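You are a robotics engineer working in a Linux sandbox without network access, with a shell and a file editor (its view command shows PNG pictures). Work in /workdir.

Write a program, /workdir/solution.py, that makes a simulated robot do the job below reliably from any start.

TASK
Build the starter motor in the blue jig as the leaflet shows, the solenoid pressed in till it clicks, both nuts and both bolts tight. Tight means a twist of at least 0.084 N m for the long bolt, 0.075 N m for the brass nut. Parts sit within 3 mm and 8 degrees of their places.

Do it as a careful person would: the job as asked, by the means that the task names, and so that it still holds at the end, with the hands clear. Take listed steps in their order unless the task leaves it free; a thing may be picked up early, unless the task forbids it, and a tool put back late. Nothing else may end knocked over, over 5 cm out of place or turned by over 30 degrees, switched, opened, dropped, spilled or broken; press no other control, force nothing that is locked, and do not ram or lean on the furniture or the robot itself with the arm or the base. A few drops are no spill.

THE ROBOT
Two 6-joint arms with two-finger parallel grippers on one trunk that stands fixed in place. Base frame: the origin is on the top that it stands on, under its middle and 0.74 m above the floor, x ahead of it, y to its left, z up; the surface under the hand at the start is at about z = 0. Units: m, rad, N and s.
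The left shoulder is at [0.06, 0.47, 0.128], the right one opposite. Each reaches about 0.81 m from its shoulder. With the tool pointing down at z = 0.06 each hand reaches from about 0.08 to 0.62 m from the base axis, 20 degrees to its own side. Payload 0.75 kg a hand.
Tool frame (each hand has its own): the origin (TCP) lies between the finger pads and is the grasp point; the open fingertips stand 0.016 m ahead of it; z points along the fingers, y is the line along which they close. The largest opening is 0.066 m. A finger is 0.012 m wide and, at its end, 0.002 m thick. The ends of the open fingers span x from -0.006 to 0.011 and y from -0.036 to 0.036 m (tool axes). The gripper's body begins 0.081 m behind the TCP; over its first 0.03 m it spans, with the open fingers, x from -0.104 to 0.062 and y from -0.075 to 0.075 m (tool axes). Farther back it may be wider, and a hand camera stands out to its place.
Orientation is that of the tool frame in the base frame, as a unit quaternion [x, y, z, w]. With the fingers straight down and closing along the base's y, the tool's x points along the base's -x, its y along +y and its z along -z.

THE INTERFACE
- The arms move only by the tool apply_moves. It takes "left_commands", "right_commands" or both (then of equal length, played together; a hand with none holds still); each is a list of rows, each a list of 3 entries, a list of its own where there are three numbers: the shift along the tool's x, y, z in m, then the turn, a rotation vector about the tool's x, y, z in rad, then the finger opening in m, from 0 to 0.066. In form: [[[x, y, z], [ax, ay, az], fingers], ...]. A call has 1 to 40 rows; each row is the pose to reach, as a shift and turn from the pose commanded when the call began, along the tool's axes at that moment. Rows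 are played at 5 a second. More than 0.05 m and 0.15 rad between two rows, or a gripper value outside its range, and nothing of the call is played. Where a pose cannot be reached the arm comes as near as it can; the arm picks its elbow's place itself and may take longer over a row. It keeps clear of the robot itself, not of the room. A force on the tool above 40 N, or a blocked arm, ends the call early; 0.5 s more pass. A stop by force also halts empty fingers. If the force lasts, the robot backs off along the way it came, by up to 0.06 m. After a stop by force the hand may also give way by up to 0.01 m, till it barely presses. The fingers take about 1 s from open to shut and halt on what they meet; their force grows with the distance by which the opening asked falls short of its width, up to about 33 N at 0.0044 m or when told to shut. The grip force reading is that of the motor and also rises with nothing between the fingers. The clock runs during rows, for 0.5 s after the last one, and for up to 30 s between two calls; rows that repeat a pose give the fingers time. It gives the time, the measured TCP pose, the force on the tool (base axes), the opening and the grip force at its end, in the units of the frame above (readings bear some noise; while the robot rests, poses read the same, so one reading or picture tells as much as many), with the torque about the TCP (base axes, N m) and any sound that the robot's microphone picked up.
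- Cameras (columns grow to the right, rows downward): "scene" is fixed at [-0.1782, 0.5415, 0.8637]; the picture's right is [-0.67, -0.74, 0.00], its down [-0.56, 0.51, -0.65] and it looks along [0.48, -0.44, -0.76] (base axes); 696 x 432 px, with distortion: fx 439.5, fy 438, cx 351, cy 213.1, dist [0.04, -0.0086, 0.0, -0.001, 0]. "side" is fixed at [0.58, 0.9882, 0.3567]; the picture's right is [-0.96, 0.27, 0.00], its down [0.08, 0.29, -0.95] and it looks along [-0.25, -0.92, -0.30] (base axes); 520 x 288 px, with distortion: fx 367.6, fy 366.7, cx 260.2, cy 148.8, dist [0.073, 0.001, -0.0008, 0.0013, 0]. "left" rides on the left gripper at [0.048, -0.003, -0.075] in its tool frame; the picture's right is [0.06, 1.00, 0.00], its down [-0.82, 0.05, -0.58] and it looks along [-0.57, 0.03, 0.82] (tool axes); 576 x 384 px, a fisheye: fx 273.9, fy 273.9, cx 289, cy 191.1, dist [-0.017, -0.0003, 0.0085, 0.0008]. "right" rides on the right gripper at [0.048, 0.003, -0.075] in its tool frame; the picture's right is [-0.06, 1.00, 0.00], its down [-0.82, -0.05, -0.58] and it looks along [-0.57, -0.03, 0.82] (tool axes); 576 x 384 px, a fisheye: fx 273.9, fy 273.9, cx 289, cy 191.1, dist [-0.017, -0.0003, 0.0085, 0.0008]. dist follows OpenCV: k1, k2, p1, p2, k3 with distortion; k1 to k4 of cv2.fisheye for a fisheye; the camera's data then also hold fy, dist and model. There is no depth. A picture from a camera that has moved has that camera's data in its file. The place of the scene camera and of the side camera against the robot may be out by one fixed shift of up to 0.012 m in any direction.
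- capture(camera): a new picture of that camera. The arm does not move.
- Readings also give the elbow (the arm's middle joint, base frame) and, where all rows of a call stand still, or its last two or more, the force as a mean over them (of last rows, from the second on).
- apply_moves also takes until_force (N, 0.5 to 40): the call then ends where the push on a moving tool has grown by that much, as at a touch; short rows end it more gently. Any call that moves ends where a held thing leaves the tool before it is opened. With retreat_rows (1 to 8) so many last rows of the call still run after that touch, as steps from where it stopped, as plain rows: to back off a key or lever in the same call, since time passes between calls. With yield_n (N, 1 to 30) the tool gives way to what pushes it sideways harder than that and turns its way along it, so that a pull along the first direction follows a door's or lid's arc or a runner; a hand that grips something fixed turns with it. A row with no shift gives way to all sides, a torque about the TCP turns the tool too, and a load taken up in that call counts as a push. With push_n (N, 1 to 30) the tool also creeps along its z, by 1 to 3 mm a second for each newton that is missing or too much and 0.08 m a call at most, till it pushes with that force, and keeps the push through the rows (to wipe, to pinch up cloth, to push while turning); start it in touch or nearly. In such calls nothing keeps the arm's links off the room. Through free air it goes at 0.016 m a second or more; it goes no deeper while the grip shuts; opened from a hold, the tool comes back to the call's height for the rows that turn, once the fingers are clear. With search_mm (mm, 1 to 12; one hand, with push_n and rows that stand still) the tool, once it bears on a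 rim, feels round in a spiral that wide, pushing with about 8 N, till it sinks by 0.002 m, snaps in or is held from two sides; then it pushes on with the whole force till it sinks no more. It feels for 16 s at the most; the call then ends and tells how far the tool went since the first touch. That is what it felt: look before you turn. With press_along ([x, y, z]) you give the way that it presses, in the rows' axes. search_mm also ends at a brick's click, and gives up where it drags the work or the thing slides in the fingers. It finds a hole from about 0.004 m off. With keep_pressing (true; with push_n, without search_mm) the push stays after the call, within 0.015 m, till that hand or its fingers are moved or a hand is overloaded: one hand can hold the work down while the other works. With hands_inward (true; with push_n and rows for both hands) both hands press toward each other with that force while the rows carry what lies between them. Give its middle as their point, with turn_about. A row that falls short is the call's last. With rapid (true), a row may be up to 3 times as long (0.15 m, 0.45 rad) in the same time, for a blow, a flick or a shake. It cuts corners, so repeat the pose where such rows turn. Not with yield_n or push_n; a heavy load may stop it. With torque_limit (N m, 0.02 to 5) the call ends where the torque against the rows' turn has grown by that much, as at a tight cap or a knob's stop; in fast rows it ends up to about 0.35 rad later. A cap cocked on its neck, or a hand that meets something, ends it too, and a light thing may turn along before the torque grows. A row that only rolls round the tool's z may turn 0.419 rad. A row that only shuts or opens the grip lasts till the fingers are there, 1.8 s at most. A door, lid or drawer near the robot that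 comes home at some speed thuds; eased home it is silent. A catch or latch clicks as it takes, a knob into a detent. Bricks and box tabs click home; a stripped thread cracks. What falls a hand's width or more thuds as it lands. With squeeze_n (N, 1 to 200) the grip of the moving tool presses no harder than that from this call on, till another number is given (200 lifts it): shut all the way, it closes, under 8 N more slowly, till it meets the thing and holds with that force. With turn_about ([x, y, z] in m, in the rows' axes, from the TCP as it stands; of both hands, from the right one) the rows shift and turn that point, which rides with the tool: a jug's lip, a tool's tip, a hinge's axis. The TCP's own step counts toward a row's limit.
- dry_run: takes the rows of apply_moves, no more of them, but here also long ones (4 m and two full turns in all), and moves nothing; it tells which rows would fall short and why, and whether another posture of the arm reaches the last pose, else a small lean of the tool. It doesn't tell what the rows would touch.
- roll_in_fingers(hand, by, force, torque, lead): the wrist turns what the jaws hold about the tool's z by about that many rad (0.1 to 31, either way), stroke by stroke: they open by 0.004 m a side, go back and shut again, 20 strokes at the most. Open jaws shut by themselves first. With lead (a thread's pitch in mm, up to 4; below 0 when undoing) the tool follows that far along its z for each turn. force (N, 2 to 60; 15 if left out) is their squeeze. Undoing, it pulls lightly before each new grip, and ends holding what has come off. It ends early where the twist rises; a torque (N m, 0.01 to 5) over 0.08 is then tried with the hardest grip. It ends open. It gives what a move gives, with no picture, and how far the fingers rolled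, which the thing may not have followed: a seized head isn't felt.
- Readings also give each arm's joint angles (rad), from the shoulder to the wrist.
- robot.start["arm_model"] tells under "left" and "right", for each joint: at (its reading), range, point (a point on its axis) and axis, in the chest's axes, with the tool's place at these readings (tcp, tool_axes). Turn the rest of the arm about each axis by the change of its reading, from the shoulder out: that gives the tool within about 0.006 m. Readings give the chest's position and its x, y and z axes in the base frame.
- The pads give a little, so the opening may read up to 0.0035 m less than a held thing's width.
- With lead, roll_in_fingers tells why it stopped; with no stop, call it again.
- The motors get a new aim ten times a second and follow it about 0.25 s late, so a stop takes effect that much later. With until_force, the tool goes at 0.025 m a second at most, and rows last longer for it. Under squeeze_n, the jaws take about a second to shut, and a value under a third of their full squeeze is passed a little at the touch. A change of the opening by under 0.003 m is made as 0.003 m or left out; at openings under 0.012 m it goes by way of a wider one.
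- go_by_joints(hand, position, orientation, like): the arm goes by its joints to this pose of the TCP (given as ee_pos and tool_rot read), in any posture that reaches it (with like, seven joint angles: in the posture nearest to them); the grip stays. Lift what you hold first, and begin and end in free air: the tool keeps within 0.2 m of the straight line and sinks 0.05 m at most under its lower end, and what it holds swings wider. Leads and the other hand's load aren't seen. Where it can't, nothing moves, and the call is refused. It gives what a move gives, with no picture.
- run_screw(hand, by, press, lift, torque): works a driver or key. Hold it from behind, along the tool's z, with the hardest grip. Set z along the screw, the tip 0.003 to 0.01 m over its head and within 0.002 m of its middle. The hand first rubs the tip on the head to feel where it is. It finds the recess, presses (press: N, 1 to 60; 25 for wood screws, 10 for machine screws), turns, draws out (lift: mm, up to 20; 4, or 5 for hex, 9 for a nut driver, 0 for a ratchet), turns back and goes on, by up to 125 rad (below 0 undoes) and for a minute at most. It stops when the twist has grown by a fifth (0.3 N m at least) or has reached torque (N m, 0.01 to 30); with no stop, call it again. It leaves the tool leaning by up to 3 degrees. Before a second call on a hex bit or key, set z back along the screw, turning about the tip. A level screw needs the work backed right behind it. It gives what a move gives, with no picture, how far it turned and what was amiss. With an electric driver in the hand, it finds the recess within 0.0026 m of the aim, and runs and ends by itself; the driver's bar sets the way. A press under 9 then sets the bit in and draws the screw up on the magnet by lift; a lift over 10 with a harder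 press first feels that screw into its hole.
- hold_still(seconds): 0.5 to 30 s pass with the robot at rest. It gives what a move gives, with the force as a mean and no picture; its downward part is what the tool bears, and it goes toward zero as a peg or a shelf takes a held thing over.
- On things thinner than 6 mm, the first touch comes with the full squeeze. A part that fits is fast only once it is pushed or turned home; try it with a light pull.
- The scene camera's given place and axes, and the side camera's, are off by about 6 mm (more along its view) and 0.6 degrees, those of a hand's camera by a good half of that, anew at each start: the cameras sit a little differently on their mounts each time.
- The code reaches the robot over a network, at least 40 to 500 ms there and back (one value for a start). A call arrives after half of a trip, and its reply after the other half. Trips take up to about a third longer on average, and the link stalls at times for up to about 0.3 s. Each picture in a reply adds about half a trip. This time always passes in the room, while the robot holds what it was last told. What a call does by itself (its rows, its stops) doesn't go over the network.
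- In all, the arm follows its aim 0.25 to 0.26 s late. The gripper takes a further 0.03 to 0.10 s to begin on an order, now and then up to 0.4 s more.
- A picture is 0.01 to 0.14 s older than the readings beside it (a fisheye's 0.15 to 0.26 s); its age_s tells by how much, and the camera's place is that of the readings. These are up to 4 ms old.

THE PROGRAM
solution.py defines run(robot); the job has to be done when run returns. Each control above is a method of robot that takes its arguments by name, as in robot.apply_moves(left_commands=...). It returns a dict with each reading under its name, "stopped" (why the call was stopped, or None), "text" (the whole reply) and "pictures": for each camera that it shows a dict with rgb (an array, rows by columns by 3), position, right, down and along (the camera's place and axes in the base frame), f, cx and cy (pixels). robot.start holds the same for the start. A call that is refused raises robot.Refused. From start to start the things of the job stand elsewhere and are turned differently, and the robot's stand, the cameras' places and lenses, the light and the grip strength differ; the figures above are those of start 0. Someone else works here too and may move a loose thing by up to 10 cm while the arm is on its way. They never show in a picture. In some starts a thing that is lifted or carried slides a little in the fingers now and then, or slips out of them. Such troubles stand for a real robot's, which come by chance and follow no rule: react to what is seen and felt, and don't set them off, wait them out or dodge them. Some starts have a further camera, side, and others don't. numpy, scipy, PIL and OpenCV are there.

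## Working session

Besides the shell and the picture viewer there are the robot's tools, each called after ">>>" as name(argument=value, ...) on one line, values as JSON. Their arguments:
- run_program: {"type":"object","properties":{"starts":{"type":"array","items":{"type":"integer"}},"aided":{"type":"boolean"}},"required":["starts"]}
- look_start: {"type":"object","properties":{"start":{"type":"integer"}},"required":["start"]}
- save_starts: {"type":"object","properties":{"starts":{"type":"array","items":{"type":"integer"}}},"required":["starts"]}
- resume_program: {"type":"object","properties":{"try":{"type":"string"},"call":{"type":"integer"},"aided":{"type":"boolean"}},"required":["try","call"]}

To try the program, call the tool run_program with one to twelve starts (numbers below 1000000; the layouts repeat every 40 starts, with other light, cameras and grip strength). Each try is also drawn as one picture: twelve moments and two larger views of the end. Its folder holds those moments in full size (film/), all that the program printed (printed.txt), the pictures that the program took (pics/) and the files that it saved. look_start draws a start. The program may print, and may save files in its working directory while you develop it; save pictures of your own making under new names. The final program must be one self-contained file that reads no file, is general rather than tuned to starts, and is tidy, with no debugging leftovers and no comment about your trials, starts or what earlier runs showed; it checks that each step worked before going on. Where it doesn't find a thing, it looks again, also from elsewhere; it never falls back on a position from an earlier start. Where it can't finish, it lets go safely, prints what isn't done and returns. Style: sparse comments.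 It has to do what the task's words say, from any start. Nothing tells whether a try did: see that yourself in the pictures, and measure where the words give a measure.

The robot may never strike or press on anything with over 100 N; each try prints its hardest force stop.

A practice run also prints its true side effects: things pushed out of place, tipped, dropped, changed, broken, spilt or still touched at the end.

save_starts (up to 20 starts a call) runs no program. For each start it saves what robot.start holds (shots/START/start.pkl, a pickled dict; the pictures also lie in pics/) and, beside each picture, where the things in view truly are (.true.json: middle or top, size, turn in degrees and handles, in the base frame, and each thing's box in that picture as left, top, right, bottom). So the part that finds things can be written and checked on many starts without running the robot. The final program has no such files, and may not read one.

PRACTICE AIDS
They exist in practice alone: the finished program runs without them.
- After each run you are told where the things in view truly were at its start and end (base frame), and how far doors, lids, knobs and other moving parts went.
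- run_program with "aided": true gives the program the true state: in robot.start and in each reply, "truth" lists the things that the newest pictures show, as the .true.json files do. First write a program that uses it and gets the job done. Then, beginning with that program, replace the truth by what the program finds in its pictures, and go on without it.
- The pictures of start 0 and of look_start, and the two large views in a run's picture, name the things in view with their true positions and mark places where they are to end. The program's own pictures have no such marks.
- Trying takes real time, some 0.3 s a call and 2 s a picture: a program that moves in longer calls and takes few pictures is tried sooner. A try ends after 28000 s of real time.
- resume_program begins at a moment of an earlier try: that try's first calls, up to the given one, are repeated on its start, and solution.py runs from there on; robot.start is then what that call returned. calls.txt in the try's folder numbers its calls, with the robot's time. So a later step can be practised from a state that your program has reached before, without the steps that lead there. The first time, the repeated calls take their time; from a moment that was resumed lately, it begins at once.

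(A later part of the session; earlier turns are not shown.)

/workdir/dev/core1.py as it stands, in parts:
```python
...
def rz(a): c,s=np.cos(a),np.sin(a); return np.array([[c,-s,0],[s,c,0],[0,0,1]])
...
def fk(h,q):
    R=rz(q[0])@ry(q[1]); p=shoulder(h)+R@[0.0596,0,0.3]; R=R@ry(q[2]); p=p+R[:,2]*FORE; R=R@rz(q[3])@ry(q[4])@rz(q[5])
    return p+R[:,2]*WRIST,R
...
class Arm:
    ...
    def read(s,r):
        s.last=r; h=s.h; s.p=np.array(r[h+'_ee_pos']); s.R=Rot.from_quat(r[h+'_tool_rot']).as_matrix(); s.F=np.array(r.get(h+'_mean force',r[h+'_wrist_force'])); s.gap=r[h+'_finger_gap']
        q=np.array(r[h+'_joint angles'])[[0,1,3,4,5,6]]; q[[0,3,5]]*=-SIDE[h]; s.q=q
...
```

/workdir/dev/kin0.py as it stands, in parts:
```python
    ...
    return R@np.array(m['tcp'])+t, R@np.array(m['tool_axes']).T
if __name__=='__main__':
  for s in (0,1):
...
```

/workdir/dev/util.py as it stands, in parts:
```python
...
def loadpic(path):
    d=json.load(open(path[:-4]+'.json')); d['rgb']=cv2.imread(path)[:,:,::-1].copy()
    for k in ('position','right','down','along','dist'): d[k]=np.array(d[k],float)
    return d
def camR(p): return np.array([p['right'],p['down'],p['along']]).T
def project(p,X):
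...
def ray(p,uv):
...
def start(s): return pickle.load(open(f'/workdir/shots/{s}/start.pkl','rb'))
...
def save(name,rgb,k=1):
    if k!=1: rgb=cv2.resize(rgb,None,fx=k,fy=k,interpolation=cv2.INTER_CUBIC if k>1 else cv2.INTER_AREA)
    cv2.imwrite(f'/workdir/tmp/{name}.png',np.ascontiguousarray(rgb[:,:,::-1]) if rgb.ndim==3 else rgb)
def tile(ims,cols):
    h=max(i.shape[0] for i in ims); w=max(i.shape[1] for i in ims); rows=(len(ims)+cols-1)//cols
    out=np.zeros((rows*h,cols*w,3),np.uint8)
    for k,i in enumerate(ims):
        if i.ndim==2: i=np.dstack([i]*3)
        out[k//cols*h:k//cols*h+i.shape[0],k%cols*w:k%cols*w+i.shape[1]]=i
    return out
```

>>> run_program(starts=[10,24,14,38], aided=true)

```text
start 10: the program ran to its end; ended at 452 s after 313 calls; force stops 0; side effects: none; picture: runs/009_start10/film.png
truly, at the start (base frame, m): nose casting middle [0.315, 0.212, 0.035], turned -102.0 degrees; pinion clutch middle [0.567, 0.224, 0.038], turned -176.0 degrees; ring gear middle [0.583, 0.362, 0.013], turned -61.0 degrees; planet carrier middle [0.252, 0.357, 0.038], turned 127.0 degrees; planet gear middle [0.239, 0.086, 0.006], turned -24.0 degrees; planet gear middle [0.184, 0.111, 0.006], turned 162.0 degrees; planet gear middle [0.206, 0.251, 0.006], turned 96.0 degrees; bearing plate middle [0.442, 0.015, 0.005], turned 166.0 degrees; armature middle [0.472, 0.42, 0.06], turned -100.0 degrees; magnet barrel middle [0.583, -0.402, 0.045], turned 69.0 degrees; solenoid plunger middle [0.224, -0.331, 0.022], turned -32.0 degrees; brush plate middle [0.252, -0.21, 0.016], turned -154.0 degrees; brush cover middle [0.19, -0.082, 0.02], turned -88.0 degrees; new solenoid middle [0.398, -0.414, 0.026], turned 106.0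 degrees; long bolt middle [0.478, -0.195, 0.071], turned -111.0 degrees; long bolt middle [0.463, -0.236, 0.071], turned -111.0 degrees
truly, at the end (base frame, m): nose casting middle [0.315, 0.212, 0.035], turned -102.0 degrees; pinion clutch middle [0.567, 0.224, 0.038], turned -176.0 degrees; ring gear middle [0.583, 0.362, 0.013], turned -61.0 degrees; planet carrier middle [0.252, 0.357, 0.038], turned 127.0 degrees; planet gear middle [0.239, 0.086, 0.006], turned -24.0 degrees; planet gear middle [0.184, 0.111, 0.006], turned 162.0 degrees; planet gear middle [0.206, 0.251, 0.006], turned 96.0 degrees; bearing plate middle [0.442, 0.015, 0.005], turned 166.0 degrees; armature middle [0.472, 0.42, 0.06], turned -100.0 degrees; magnet barrel middle [0.583, -0.402, 0.045], turned 69.0 degrees; solenoid plunger middle [0.224, -0.331, 0.022], turned -32.0 degrees; brush plate middle [0.252, -0.21, 0.016], turned -154.0 degrees; brush cover middle [0.19, -0.082, 0.02], turned -88.0 degrees; new solenoid middle [0.398, -0.414, 0.026], turned 106.0 degrees; long bolt middle [0.478, -0.195, 0.071], turned -111.0 degrees; long bolt middle [0.463, -0.236, 0.071], turned -111.0 degrees
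2 vm /workdir/runs/009_start10 True

start 24: the program ran to its end; ended at 400 s after 274 calls; force stops 0; side effects: none; picture: runs/009_start24/film.png
truly, at the start (base frame, m): nose casting middle [0.36, 0.095, 0.035], turned -86.0 degrees; pinion clutch middle [0.463, -0.066, 0.019], turned 179.0 degrees; ring gear middle [0.209, 0.008, 0.013], turned 168.0 degrees; planet carrier middle [0.461, -0.17, 0.015], turned 16.0 degrees; planet gear middle [0.192, 0.231, 0.006], turned 144.0 degrees; planet gear middle [0.256, 0.408, 0.006], turned -6.0 degrees; planet gear middle [0.467, 0.342, 0.006], turned -93.0 degrees; bearing plate middle [0.255, 0.088, 0.005], turned -94.0 degrees; armature middle [0.212, 0.316, 0.06], turned 157.0 degrees; magnet barrel middle [0.224, -0.43, 0.045], turned 156.0 degrees; solenoid plunger middle [0.585, -0.428, 0.022], turned 86.0 degrees; brush plate middle [0.244, -0.224, 0.009], turned -12.0 degrees; brush cover middle [0.361, -0.407, 0.02], turned 98.0 degrees; new solenoid middle [0.236, -0.129, 0.026], turned 89.0 degrees; long bolt middle [0.478, -0.264, 0.071], turned -94.0 degrees; long bolt middle [0.476, -0.308, 0.071], turned -94.0 degrees
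truly, at the end (base frame, m): nose casting middle [0.36, 0.095, 0.035], turned -86.0 degrees; pinion clutch middle [0.463, -0.066, 0.019], turned 179.0 degrees; ring gear middle [0.209, 0.008, 0.013], turned 168.0 degrees; planet carrier middle [0.461, -0.17, 0.015], turned 16.0 degrees; planet gear middle [0.192, 0.231, 0.006], turned 144.0 degrees; planet gear middle [0.256, 0.408, 0.006], turned -6.0 degrees; planet gear middle [0.467, 0.342, 0.006], turned -93.0 degrees; bearing plate middle [0.255, 0.088, 0.005], turned -94.0 degrees; armature middle [0.212, 0.316, 0.06], turned 157.0 degrees; magnet barrel middle [0.224, -0.43, 0.045], turned 156.0 degrees; solenoid plunger middle [0.585, -0.428, 0.022], turned 86.0 degrees; brush plate middle [0.244, -0.224, 0.009], turned -12.0 degrees; brush cover middle [0.361, -0.407, 0.02], turned 98.0 degrees; new solenoid middle [0.236, -0.129, 0.026], turned 89.0 degrees; long bolt middle [0.475, -0.264, 0.071], turned -97.0 degrees; long bolt middle [0.471, -0.309, 0.071], turned -92.0 degrees
2 vm /workdir/runs/009_start24 True

start 14: the program ran to its end; ended at 512 s after 306 calls; force stops 0; side effects: none; picture: runs/009_start14/film.png
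truly, at the start (base frame, m): nose casting middle [0.326, 0.191, 0.035], turned -81.0 degrees; pinion clutch middle [0.473, 0.038, 0.038], turned 57.0 degrees; ring gear middle [0.19, 0.091, 0.013], turned 86.0 degrees; planet carrier middle [0.41, -0.03, 0.038], turned 9.0 degrees; planet gear middle [0.395, 0.361, 0.006], turned -44.0 degrees; planet gear middle [0.38, 0.074, 0.006], turned 11.0 degrees; planet gear middle [0.24, -0.006, 0.006], turned 73.0 degrees; bearing plate middle [0.076, 0.268, 0.005], turned -108.0 degrees; armature middle [0.256, 0.419, 0.06], turned -121.0 degrees; magnet barrel middle [0.356, -0.497, 0.045], turned -178.0 degrees; solenoid plunger middle [0.422, -0.512, 0.022], turned 3.0 degrees; brush plate middle [0.561, -0.405, 0.009], turned 76.0 degrees; brush cover middle [0.186, -0.335, 0.02], turned -115.0 degrees; new solenoid middle [0.358, -0.388, 0.049], turned -80.0 degrees; long bolt middle [0.475, -0.14, 0.071], turned -112.0 degrees; long bolt middle [0.46, -0.181, 0.071], turned -112.0 degrees
truly, at the end (base frame, m): nose casting middle [0.326, 0.191, 0.035], turned -81.0 degrees; pinion clutch middle [0.473, 0.038, 0.038], turned 57.0 degrees; ring gear middle [0.19, 0.091, 0.013], turned 86.0 degrees; planet carrier middle [0.41, -0.03, 0.038], turned 9.0 degrees; planet gear middle [0.395, 0.361, 0.006], turned -44.0 degrees; planet gear middle [0.38, 0.074, 0.006], turned 11.0 degrees; planet gear middle [0.24, -0.006, 0.006], turned 73.0 degrees; bearing plate middle [0.076, 0.268, 0.005], turned -108.0 degrees; armature middle [0.256, 0.419, 0.06], turned -121.0 degrees; magnet barrel middle [0.356, -0.497, 0.045], turned -178.0 degrees; solenoid plunger middle [0.422, -0.512, 0.022], turned 3.0 degrees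; brush plate middle [0.561, -0.405, 0.009], turned 76.0 degrees; brush cover middle [0.186, -0.335, 0.02], turned -115.0 degrees; new solenoid middle [0.358, -0.388, 0.049], turned -80.0 degrees; long bolt middle [0.475, -0.14, 0.071], turned -112.0 degrees; long bolt middle [0.46, -0.181, 0.071], turned -112.0 degrees
2 vm /workdir/runs/009_start14 True

start 38: the program ran to its end; ended at 435 s after 294 calls; force stops 0; side effects: none; picture: runs/009_start38/film.png
truly, at the start (base frame, m): nose casting middle [0.287, 0.192, 0.035], turned 157.0 degrees; pinion clutch middle [0.349, -0.178, 0.019], turned 175.0 degrees; ring gear middle [0.279, 0.346, 0.013], turned -78.0 degrees; planet carrier middle [0.336, 0.432, 0.038], turned -8.0 degrees; planet gear middle [0.147, 0.222, 0.006], turned 83.0 degrees; planet gear middle [0.078, 0.313, 0.006], turned -35.0 degrees; planet gear middle [0.139, 0.173, 0.006], turned 120.0 degrees; bearing plate middle [0.218, 0.054, 0.005], turned 14.0 degrees; armature middle [0.631, 0.262, 0.022], turned 97.0 degrees; magnet barrel middle [0.293, -0.361, 0.045], turned -3.0 degrees; solenoid plunger middle [0.37, -0.35, 0.022], turned 147.0 degrees; brush plate middle [0.454, 0.011, 0.009], turned -18.0 degrees; brush cover middle [0.213, -0.063, 0.02], turned -53.0 degrees; new solenoid middle [0.46, -0.381, 0.026], turned -125.0 degrees; long bolt middle [0.424, -0.1, 0.071], turned -89.0 degrees; long bolt middle [0.427, -0.144, 0.071], turned -89.0 degrees
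truly, at the end (base frame, m): nose casting middle [0.287, 0.192, 0.035], turned 157.0 degrees; pinion clutch middle [0.349, -0.178, 0.019], turned 175.0 degrees; ring gear middle [0.279, 0.346, 0.013], turned -78.0 degrees; planet carrier middle [0.336, 0.432, 0.038], turned -8.0 degrees; planet gear middle [0.147, 0.222, 0.006], turned 83.0 degrees; planet gear middle [0.078, 0.313, 0.006], turned -35.0 degrees; planet gear middle [0.139, 0.173, 0.006], turned 120.0 degrees; bearing plate middle [0.218, 0.054, 0.005], turned 14.0 degrees; armature middle [0.631, 0.262, 0.022], turned 97.0 degrees; magnet barrel middle [0.293, -0.361, 0.045], turned -3.0 degrees; solenoid plunger middle [0.37, -0.35, 0.022], turned 147.0 degrees; brush plate middle [0.454, 0.011, 0.009], turned -18.0 degrees; brush cover middle [0.213, -0.063, 0.02], turned -53.0 degrees; new solenoid middle [0.46, -0.381, 0.026], turned -125.0 degrees; long bolt middle [0.424, -0.1, 0.071], turned -89.0 degrees; long bolt middle [0.427, -0.144, 0.071], turned -89.0 degrees
2 vm /workdir/runs/009_start38 True
stopped None time: 53.8
left_ee_pos: [0.2265, 0.3742, 0.0754]
left_tool_rot: [0.23, 0.888, -0.102, 0.384]
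left_wrist_force: [-2.0, 0.9, 3.5]
left_torque: [0.1, 0.09, -0.02]
left_finger_gap: 0.0661
left_grip_force: 0.0
left_joint angles: [0.539, -1.042, 0.0, 3.019, -0.052, 0.349, 0.072]
left_elbow: [-0.136, 0.588
```

```bash
cd /workdir/dev; python3 -c "
from util import *
np.set_printoptions(precision=0,suppress=True,linewidth=170)
A=[pickle.load(open(f'../runs/009_start{s}/tr.pkl','rb')) for s in (10,24)]
for i in range(30):
    print(round((A[0][i][1][0]-A[0][0][1][0])*1e3+3), *[((t[i+k][2]-t[i+k][1])*1e3) for t in A for k in (0,30)])
"
```

```text
3 [-4. 18. -3.  3.  6.  1.] [-4. -6.  3.  6.  2. -5.] [-4. -9. 11.  5. -1.  0.] [ -4. -11.   3.   4.  -7.   2.]
6 [-5. 15. -3.  9.  5. -7.] [ 1. -5. -7. -7.  8.  1.] [-5. -6.  6.  2. -0.  0.] [ 1. -9. -2. -4.  6.  1.]
9 [-4. 12. -2.  8. -0. -6.] [  1.  -6.  -1. -10.  -0.   2.] [-3. -9.  3. -1. -1.  2.] [ -0. -10.  -5.  -9.   3.   4.]
12 [-4.  9. -4.  3.  3. -4.] [-0. -8. -4. -8. -5. -1.] [ -6. -11.   2.  10.  -3.  -6.] [-2. -9. -4. -8.  2.  4.]
15 [-2.  6. -3. -0. -0. -2.] [-1. -9. -2. -4. -3. -4.] [ -3. -10.  -1.   5.  -0.  -2.] [  2.  -9.  -5. -13.   1.   8.]
18 [-3.  3. -3.  4.  7. -1.] [ 3. -8.  0. -9. -4.  2.] [-5. -6. -4.  4.  4. -1.] [ -1.  -8.  -5. -11.  -0.   5.]
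21 [-4.  0.  0.  1.  2. -3.] [ -0. -10.   3.  -8.  -7.  -0.] [-2. -9.  0.  1. -3.  1.] [-2. -8. -3. -8. -0.  6.]
18 [-1.  3.  4.  4.  5.  0.] [-0. -7.  0. -6.  1.  3.] [ 1. -6.  4.  4. -2.  4.] [ -0.  -9.  -4. -13.  -1.  10.]
15 [0. 6. 6. 9. 7. 0.] [  3.  -4.   3. -10.   5.   6.] [ 4. -3.  6.  2.  1.  7.] [ 3. -4. -1. -5.  9. -1.]
12 [ 1.  9.  5.  8.  1. -1.] [ 5. -1.  6. -7.  7.  9.] [3. 0. 9. 5. 4. 5.] [ 6. -1.  2. -7. 12.  5.]
9 [-1. 12.  3.  9.  4. -3.] [ 6.  2.  9. -4.  6. 10.] [ 3.  3. 10.  8. -0.  2.] [ 2.  2.  3. -9.  8.  8.]
6 [-3. 13.  2.  9.  7. -7.] [ 4.  3. 10. -3.  2.  9.] [ 0.  6. 13. 11. -0.  0.] [  5.   6.   1. -10.   6.   8.]
3 [-4. 16.  0. 12. 10. -9.] [ 1.  6. 11. -2.  2. -2.] [ 0.  9. 11. 12.  3. -2.] [ 5.  9.  1. -3.  9.  4.]
0 [-2. 19. -6. 11. 11. -4.] [ 4.  9.  7. -2.  5. -0.] [-1. 12. 12. 10. -6. -3.] [ 4. 11.  4. -2.  8.  3.]
-3 [-4. 22. -3. 14. 11. -8.] [ 6. 12.  1. -3.  9.  1.] [-1. 15.  8. 11.  4. -3.] [ 7. 14. -2. -4. 11.  6.]
-6 [-1. 25. -1. 10. 12. -7.] [ 4. 15.  3. -3. 11.  2.] [-1. 18.  9. 12.  5. -5.] [ 9. 17.  1. -5.  9.  7.]
-9 [-2. 21.  2.  5.  3. -1.] [ 5. 16.  6. -7.  7.  7.] [ 2. 19.  5.  8.  8. -2.] [ 5. 20.  4. -4.  8.  5.]
-12 [ 1. 20.  5.  8.  4.  1.] [ 1. 19.  9. -2.  4.  3.] [ 1. 15.  8.  6. -1.  4.] [ 8. 17.  5. -8.  3.  6.]
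-15 [-1. 18.  8. 11.  3. -3.] [ 4. 19.  3. -6.  4.  6.] [ 2. 18.  4.  9.  3.  2.] [ 6. 20.  1. -5. 11.  2.]
-18 [-2. 21.  6. 12.  3. -7.] [ 7. 16.  6. -9.  5.  9.] [-2. 18.  7. 12.  5. -4.] [ 2. 20.  3. -9.  7.  5.]
-21 [-2. 22.  3. 15.  8. -6.] [ 3. 18.  6. -4.  6.  7.] [ 1. 17. 10. 11.  4. -3.] [ 3. 21.  6. -6.  8.  3.]
-18 [-5. 19.  0. 10.  3. -9.] [ 4. 19.  3. -8.  6.  8.] [-2. 14.  7.  8.  3. -6.] [ 1. 21.  7.  1.  8. -1.]
-15 [-5. 16. -3.  7.  3. -7.] [ 1. 14.  0. -9. -2.  3.] [-5. 11.  8.  7.  2. -7.] [-2. 16.  4. -2.  3. -4.]
-12 [-6. 13. -6.  6.  2. -6.] [-0. 11. -3. -3. -0.  4.] [-4.  8.  5.  4.  2. -6.] [-2. 13.  1. -5. -0. -3.]
-9 [-4. 10. -9.  3.  4. -2.] [-3.  8. -2. -1. -1. -5.] [-4.  5.  2.  1. -1. -4.] [-1. 10. -2. -8. -3. -3.]
-6 [-3.  7. -8.  2.  1.  0.] [-3.  5. -3. -4.  3. -2.] [-3.  0. -1. -0. -0. -4.] [-1.  7. -3. -8.  6. -1.]
-3 [-4.  4. -9.  4.  4. -1.] [-0.  2. -3. -7. -0.  2.] [-3. -3.  6.  2. -5. -3.] [-2.  4. -6. -9.  5. -2.]
0 [-2.  1. -6.  1. -1.  1.] [-3. -1. -6. -8.  2. -1.] [-2. -6.  3.  1. -3.  1.] [ -2.   1.  -6. -10.   5.  -0.]
3 [-4. -2. -3.  3. -1. -6.] [-1. -4. -7. -8.  6.  1.] [-2. -7.  4. -0. -6.  1.] [ -1.  -2.  -7. -10.   4.   3.]
6 [-7. -5.  1.  7. -2. -9.] [-2. -7. -9. -7.  5.  1.] [-3. -8.  2.  4. -7.  2.] [-2. -3. -9. -9. 10.  1.]
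```

```bash
cd /workdir/dev; python3 -c "
from util import *
exec(open('core1.py').read())
np.set_printoptions(precision=1,suppress=True,linewidth=170)
A=[pickle.load(open(f'../runs/009_start{s}/tr.pkl','rb')) for s in (10,24,14)]
for i in range(30):
    o=[]
    for t in A:
        h,qc,q,p,R,F,tm=t[i+30]; d=q-qc; qq=qc.copy(); qq[1]=q[1]; pc,Rc=fk(h,qq); r=rz(-q[0])
        o+=[r@(p-pc)*1e3, r@Rot.from_matrix(R@Rc.T).as_rotvec()*1e3]
    print(*o)
print([ (fk(t[0],t[2])[0]-t[3])*1e3 for t in A[0][::6]])
"
```

```text
[-1.1 -0.9 -1.3] [ 2.4  4.9 -0.7] [ 0.6 -1.  -1.1] [ 3.2 -3.1 -7.5] [-0.6 -0.4 -0.2] [10.4  0.3 -3.4]
[ 0.1 -0.5  1.6] [-7.2  1.1 -0.6] [-0.8 -0.3 -0.7] [-1.1  6.1 -1.9] [-1.9 -0.2 -4. ] [-4.4  7.5  1.2]
[ 0.5 -1.2  1.3] [-7.8 -4.7  0.5] [ 0.2 -1.9  1.5] [-5.1 -2.  -3.4] [-0.7 -1.7 -2.3] [-6.9  1.1  3.5]
[ 1.6 -1.6  1.7] [-9.6 -8.   0.2] [ 0.7 -2.   1.9] [-6.2 -4.  -3.7] [-0.8 -1.7 -1.5] [-5.4  3.6  2.8]
[ 1.1 -1.6  1.2] [-5.2 -7.1  1.3] [ 0.8 -0.8  1.6] [-8.9 -3.8 -4.3] [-0.5 -2.  -0.7] [-4.6  3.2  0.2]
[ 0.6 -0.6  0.2] [-7.  -3.7  0.7] [ 0.7 -1.9  2.1] [-7.2 -5.4 -3.9] [ 0.3 -1.6  0.4] [-4.2 -4.6 -0.3]
[ 1.  -1.7  0. ] [-7.3 -5.1 -0.2] [ 0.9 -2.3  1.3] [-5.1 -5.7 -4.3] [-0.  -0.3 -1.4] [-7.3 -0.1 -0.2]
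[ 0.2 -1.4  1.1] [-5.6 -3.2 -2.7] [ 1.2 -1.4  1.3] [-8.4 -6.4 -6.8] [ 0.7 -1.4 -0.2] [-7.7 -5.6 -1. ]
[-1.3 -0.3 -1. ] [-6.4  6.4 -2.3] [-1.2  0.7 -0.5] [-5.3  6.8  5.3] [-1.3  0.  -2.9] [-6.5  6.4  1.5]
[-2.3  0.9 -2. ] [-1.4  9.2 -4.2] [-2.4  1.8 -1.8] [-5.9 12.   1.1] [-2.3  2.  -3.2] [-1.6 10.4 -1.4]
[-3.   1.8 -2.9] [ 0.9 11.7 -6.6] [-2.4 -0.1 -2.5] [-5.6 11.  -3.5] [-2.7  2.  -3.7] [ 1.3 11.8  1. ]
[-2.6  0.9 -4.4] [ 1.9 11.7 -6.4] [-1.6  0.9 -0.9] [-6.   6.1 -2.6] [-2.2  2.1 -4.2] [ 1.5  8.  -0.8]
[-2.7  0.8 -4.7] [-1.2 13.9  1.9] [-1.7  1.4 -0.7] [-0.3  7.9  0.4] [-2.6  2.6 -6. ] [ 1.3 13.8  0.8]
[-2.4  1.5 -3.5] [-2.1 13.3  3.4] [-2.   1.3 -2. ] [-1.  11.2 -0.9] [-2.   1.9 -3.7] [ 3.9 10.6  1.4]
[-1.9  2.3 -1.6] [-1.7  9.5  1.7] [-1.8  2.9 -0.6] [ 0.1  9.1 -0.7] [-1.7  1.4 -2.8] [0.7 9.3 0.6]
[-2.3  1.4 -1.4] [-2.  11.4 -1.3] [-1.5  3.2 -1. ] [-2.6  9.3  1.3] [-2.8  2.5 -3.8] [ 1.7 14.6  2.4]
[-2.1  1.9 -2.9] [-1.9  9.7 -1.3] [-2.1  1.9 -1.9] [-1.7 10.3  0.4] [-2.4  2.5 -2.6] [ 1.3 11.3  4.2]
[-2.4  0.3 -3.5] [ 0.3 11.7 -2.7] [-1.4  2.8 -2.3] [-3.9  6.   2.1] [-2.6  1.7 -2.1] [-1.  12.1  4.5]
[-1.3  1.3 -1.1] [-1.5  4.7 -1.9] [-1.7  1.6 -1.1] [-3.6  9.3  2. ] [-2.9  2.  -3.9] [ 0.1 17.1  3.6]
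[-1.7  1.7 -3.5] [-1.7  9.7 -2. ] [-1.5 -1.  -1.9] [-5.   7.9 -3. ] [-2.4  2.1 -4.4] [-1.9 14.6  1.3]
[-2.1  0.8 -3.3] [-0.2 11.4 -4.5] [-2.5  0.3 -3.4] [-2.3 14.  -0.7] [-1.8  1.8 -4.1] [-0.6  9.8  1.2]
[-1.5  1.2 -1.7] [-1.6  8.  -2. ] [-2.9  0.5 -3.3] [ 0.2 14.1  1.8] [-2.   2.9 -3.3] [-0.5 10.3  4. ]
[ 0.3 -1.3  0. ] [-6.6 -0.8 -2.7] [-1.3 -1.6 -2.1] [-3.4  7.3  0.5] [-1.3  1.1 -1.6] [-1.6  5.1  2.1]
[ 0.4 -0.8  1.1] [-0.5 -3.2 -5.5] [-0.1 -1.9 -0.3] [-7.8  1.5  0.6] [-0.1 -0.9 -0.8] [-4.2  3.1 -0.2]
[ 0.5 -1.9  1.1] [-2.6 -3.6 -1.3] [ 0.6 -2.5  1. ] [-9.2 -4.  -0.3] [ 0.4 -1.4 -0.1] [-8.3 -3.  -1.8]
[ 0.4 -2.2  1. ] [-2.3 -2.7 -1.2] [-0.5 -1.7  1.2] [-6.4  0.5 -0.7] [ 0.  -1.5 -0.4] [-3.9  0.5 -1.7]
[ 0.6 -1.8  1.5] [-5.5 -4.  -3.8] [ 0.8 -2.5  2.8] [-8.2 -4.8  0.1] [ 0.8 -1.4  0.8] [-7.3 -3.7 -1.4]
[ 1.  -3.4  2.3] [-8.1 -6.4 -1.5] [ 0.2 -2.5  2.4] [-8.7 -2.6 -2.8] [ 0.7 -2.1  1.9] [-9.2 -6.  -1.7]
[ 0.3 -2.   2.5] [-6.4 -1.1 -3.9] [ 0.7 -2.6  2.9] [-7.9 -4.3 -2.5] [ 0.3 -2.7  2. ] [-10.6  -0.8  -3.2]
[ 0.7 -2.4  2.5] [-5.9 -2.6 -1.9] [-0.1 -2.8  2.5] [-8.1  0.4 -3.6] [ 0.8 -2.5  2.3] [-9.4 -2.9 -4.5]
[array([-0.5, -0.2, -0.1]), array([ 0. , -0.3, -0.2]), array([-0.5, -0.3,  0.3]), array([ 0. ,  0.3, -0.2]), array([-0.6, -0.1, -0.3]), array([ 0.1, -0.1, -0.1]), array([-0.3, -0.3, -0.6]), array([ 0.7, -0.4,  0.2]), array([ 0.4, -0.2, -0.5]), array([ 0. , -0. , -0.3]), array([ 0.4, -0.1,  0.5])]
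```

```bash
cd /workdir/dev; cat > show.py <<'E'
from util import *
import sys
def L(s): return pickle.load(open(f'../runs/009_start{s}/log.pkl','rb'))
def rect(p,d,fov,n=300):
    d=d/np.linalg.norm(d); r=np.cross(d,[0,0,1.]) if abs(d[2])<0.97 else -p['right']; r=r-d*(r@d); r/=np.linalg.norm(r); dn=np.cross(d,r)
    u,v=np.meshgrid(np.linspace(-fov,fov,n),np.linspace(-fov,fov,n))
    uv=project(p,p['position']+d+u[...,None]*r+v[...,None]*dn).astype(np.float32)
    return cv2.remap(p['rgb'],uv[...,0],uv[...,1],cv2.INTER_CUBIC)
if __name__=='__main__':
    ims=[]
    for a in sys.argv[1:]:
        s,n,f,idx=a.split(':'); c=[x for x in L(s) if x[0].endswith(n)]
        print(a,[(x[1],x[2]) for x in c])
        for i in idx:
            if int(i)>=len(c): continue
            p=c[int(i)][3]; im=rect(p,ray(p,np.array([289,118.])),float(f)); im=(255*(im/255.)**0.75).astype(np.uint8); cv2.putText(im,f'{s} {i}',(2,12),0,0.4,(255,255,0),1); ims.append(im)
    save('o',tile(ims,5))
E
python3 show.py 10:casting:0.55:234 38:casting:0.55:23 24:clutch:0.45:01 10:carrier:0.4:2 24:carrier:0.4:01 10:armature:0.45:12 38:armature:0.45:01 10:ing\ plate:0.35:12 10:planet\ gear:0.2:12 10:plunger:0.3:12 14:solenoid:0.45:0123 24:solenoid:0.45:1
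```

```text
10:casting:0.55:234 [(0, 0.3), (0, -0.3), (0, -0.8), (1.3, -0.5), (-1.3, -0.5), (2.6, -0.1)]
38:casting:0.55:23 [(0, 0.3), (0, -0.3), (0, -0.8), (1.3, -0.5), (-1.3, -0.5), (2.6, -0.1)]
24:clutch:0.45:01 [(0, -0.3), (-1.3, -0.5)]
10:carrier:0.4:2 [(0, 0.3), (0, -0.3), (1.3, -0.5), (-1.3, -0.5), (2.6, -0.1)]
24:carrier:0.4:01 [(0, -0.3), (-1.3, -0.5)]
10:armature:0.45:12 [(0, 0.3), (0, -0.3), (0, -0.8), (1.3, -0.5), (-1.3, -0.5), (2.6, -0.1)]
38:armature:0.45:01 [(0, -0.3)]
10:ing plate:0.35:12 [(0, -0.3)]
10:planet gear:0.2:12 [(0, 0.3), (0, -0.3), (2.6, -0.1)]
10:plunger:0.3:12 [(0, 0.3), (0, -0.3), (1.3, -0.5), (-1.3, -0.5), (2.6, -0.1)]
14:solenoid:0.45:0123 [(0, 0.3), (0, -0.3), (0, -0.8), (1.3, -0.5), (-1.3, -0.5), (2.6, -0.1)]
24:solenoid:0.45:1 [(0, 0.3), (0, -0.3), (0, -0.8), (1.3, -0.5), (-1.3, -0.5), (2.6, -0.1)]
```

View /workdir/tmp/o.png

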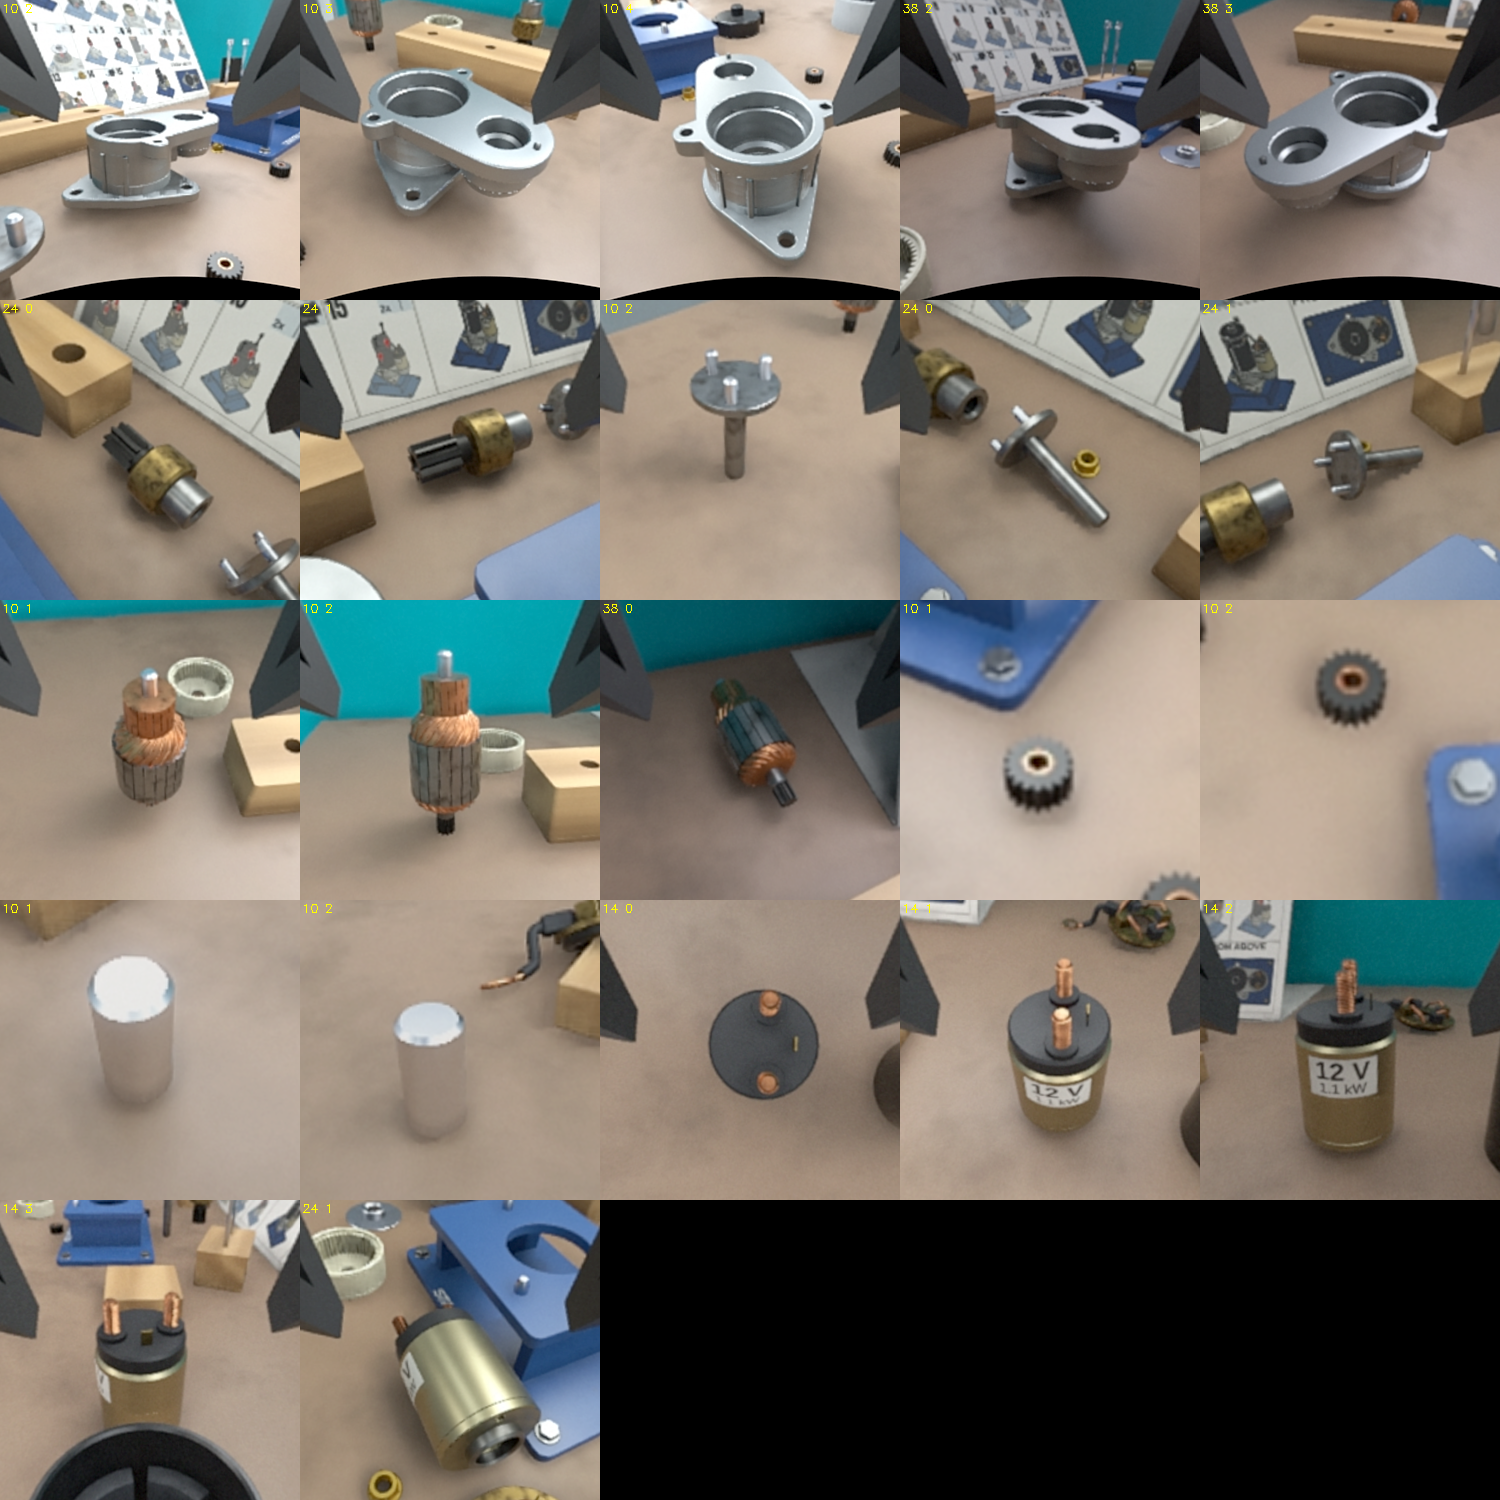

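```bash
cd /workdir/dev; python3 -c "
from show import *
c=[x[3] for x in L(10) if x[0]=='finger']
ims=[(255*(rect(p,p['other'][0]+[0,0,0.05]-p['position'],0.55,440)/255.)**0.7).astype(np.uint8) for p in c[:6]]
save('o',tile(ims,3))
"
```

```text
(no output)
```

View /workdir/tmp/o.png

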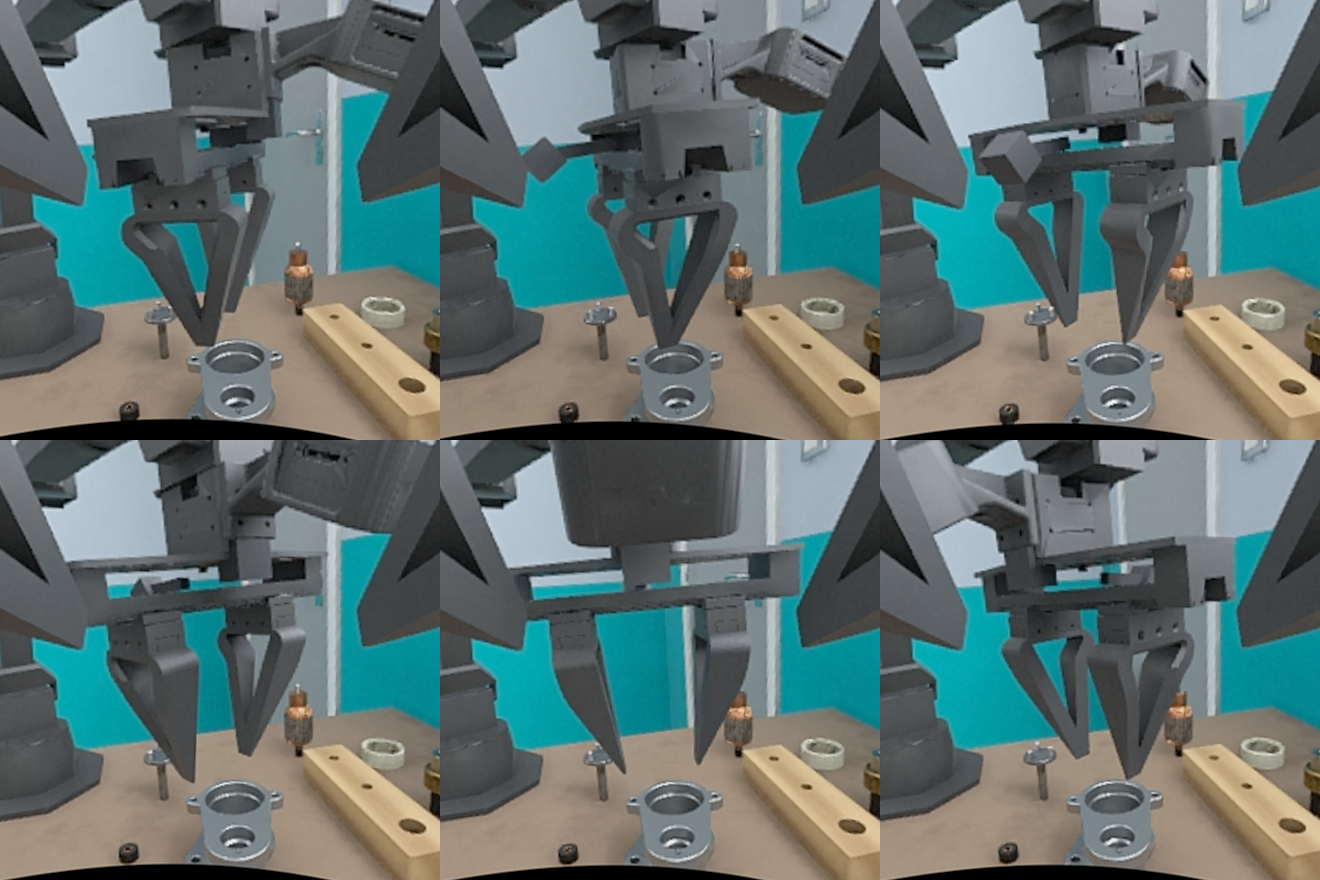

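```bash
cd /workdir/dev; python3 -c "
from util import *
log=pickle.load(open('../runs/008_start10/log.pkl','rb'))
def grid(im,x0,y0,k,st=10):
    im=cv2.resize((255*(im/255.)**0.6).astype(np.uint8),None,fx=k,fy=k,interpolation=cv2.INTER_CUBIC)
    for x in range(-(-x0//st)*st,x0+im.shape[1]//k,st):
        X=int((x-x0+0.5)*k); cv2.line(im,(X,0),(X,6),(255,0,0),1)
        if x%(2*st)==0: cv2.putText(im,str(x),(X-10,16),0,0.35,(255,0,0),1)
        for y in range(-(-y0//st)*st,y0+im.shape[0]//k,st): im[int((y-y0+0.5)*k),X]=(255,255,0)
    for y in range(-(-y0//st)*st,y0+im.shape[0]//k,st):
        Y=int((y-y0+0.5)*k); cv2.putText(im,str(y),(0,Y+3),0,0.35,(255,0,0),1)
    return im
print([log[i]['gap'] for i in range(32,36)])
save('o',np.hstack([grid(log[2]['rgb'][130:384,0:230],0,130,3),grid(log[34]['rgb'][130:384,50:350],50,130,3)]))
"
```

```text
[0.066, 0.04, 0.0199, 0.0]
```

View /workdir/tmp/o.png

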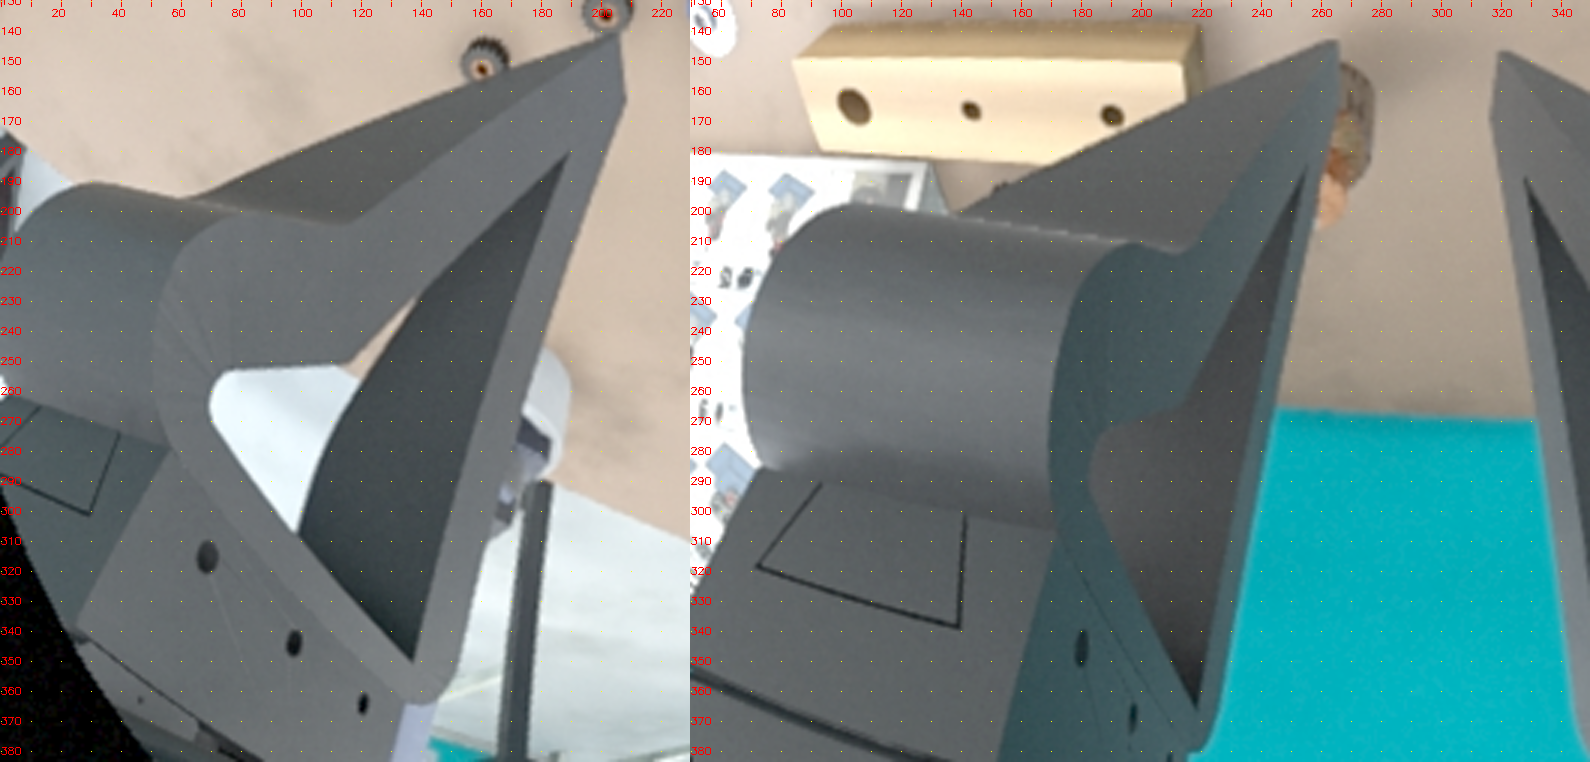

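```bash
cd /workdir/dev; python3 -c "
from util import *
log=pickle.load(open('../runs/008_start10/log.pkl','rb'))
p=dict(log[34]); R=p['tR']; 
p['position']=R.T@(p['position']-p['tp'])
for k in ('right','down','along'): p[k]=R.T@p[k]
print(p['position'],camR(p).T)
pts={'tipA':((205.5,140.3),(265.3,143)),'tipB':((208.3,163),(265.7,166)),'holeapex':((189,180),(255,184.5)),'holeback':((137.5,350.5),(219,366)),'s1':((68.5,315.5),(180,346)),'s2':((97.5,344),(197.3,368.5)),'knee':((116,204.5),(212,214.5)),'mark':((29.5,301.5),(139.3,339)),'mark2':((39.3,274),(141.3,301)),'joint':((56,278),(171,306))}
for n,(a,b) in pts.items():
    d=ray(p,np.array([a,b],float)); o=np.array([p['position']+[0,0.033,0],p['position']+[0,0.00995,0]])
    A=sum(np.eye(3)-np.outer(x,x) for x in d); B=sum((np.eye(3)-np.outer(x,x))@y for x,y in zip(d,o)); X=np.linalg.solve(A,B)
    print(n,(X*1e3).round(1),np.linalg.norm(np.cross(d[0],X-o[0]))*1e3)
for s in range(8):
    for h in ('left','right'):
        q=start(s)['pictures'][h]; g=q['rgb'].astype(int).sum(2)
    "; python3 -c "
import sys; sys.path.insert(0,'/workdir/dev')
from util import *
save('o',tile([cv2.resize(start(s)['pictures'][h]['rgb'][120:200,180:400],None,fx=1.5,fy=1.5) for s in range(12) for h in ('left','right')],4))"
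```

```text
[ 0.0479 -0.0025 -0.074 ] [[ 0.0595  0.9982 -0.002 ]
 [-0.8172  0.0475 -0.5744]
 [-0.5732  0.0358  0.8185]]
tipA [ 5.2  1.6 17.3] 0.24821118331203193
tipB [-4.4  2.  16.9] 0.2419752319016365
holeapex [-1.8 -0.4  0.2] 0.2978154057007053
holeback [-20.9  -5.7 -52.8] 0.09931752351809536
s1 [  8.1  -6.7 -59.3] 0.09061291560968077
s2 [ -3.7  -6.5 -59.2] 0.06099345988513526
knee [ 13.5  -5.5 -33.7] 0.29383968561884055
mark [ 15.  -10.1 -62. ] 0.08239293715159669
mark2 [ 15.1 -11.6 -56.2] 0.04630264319477844
joint [ 15.2  -6.9 -56.1] 0.08499378610184588
```

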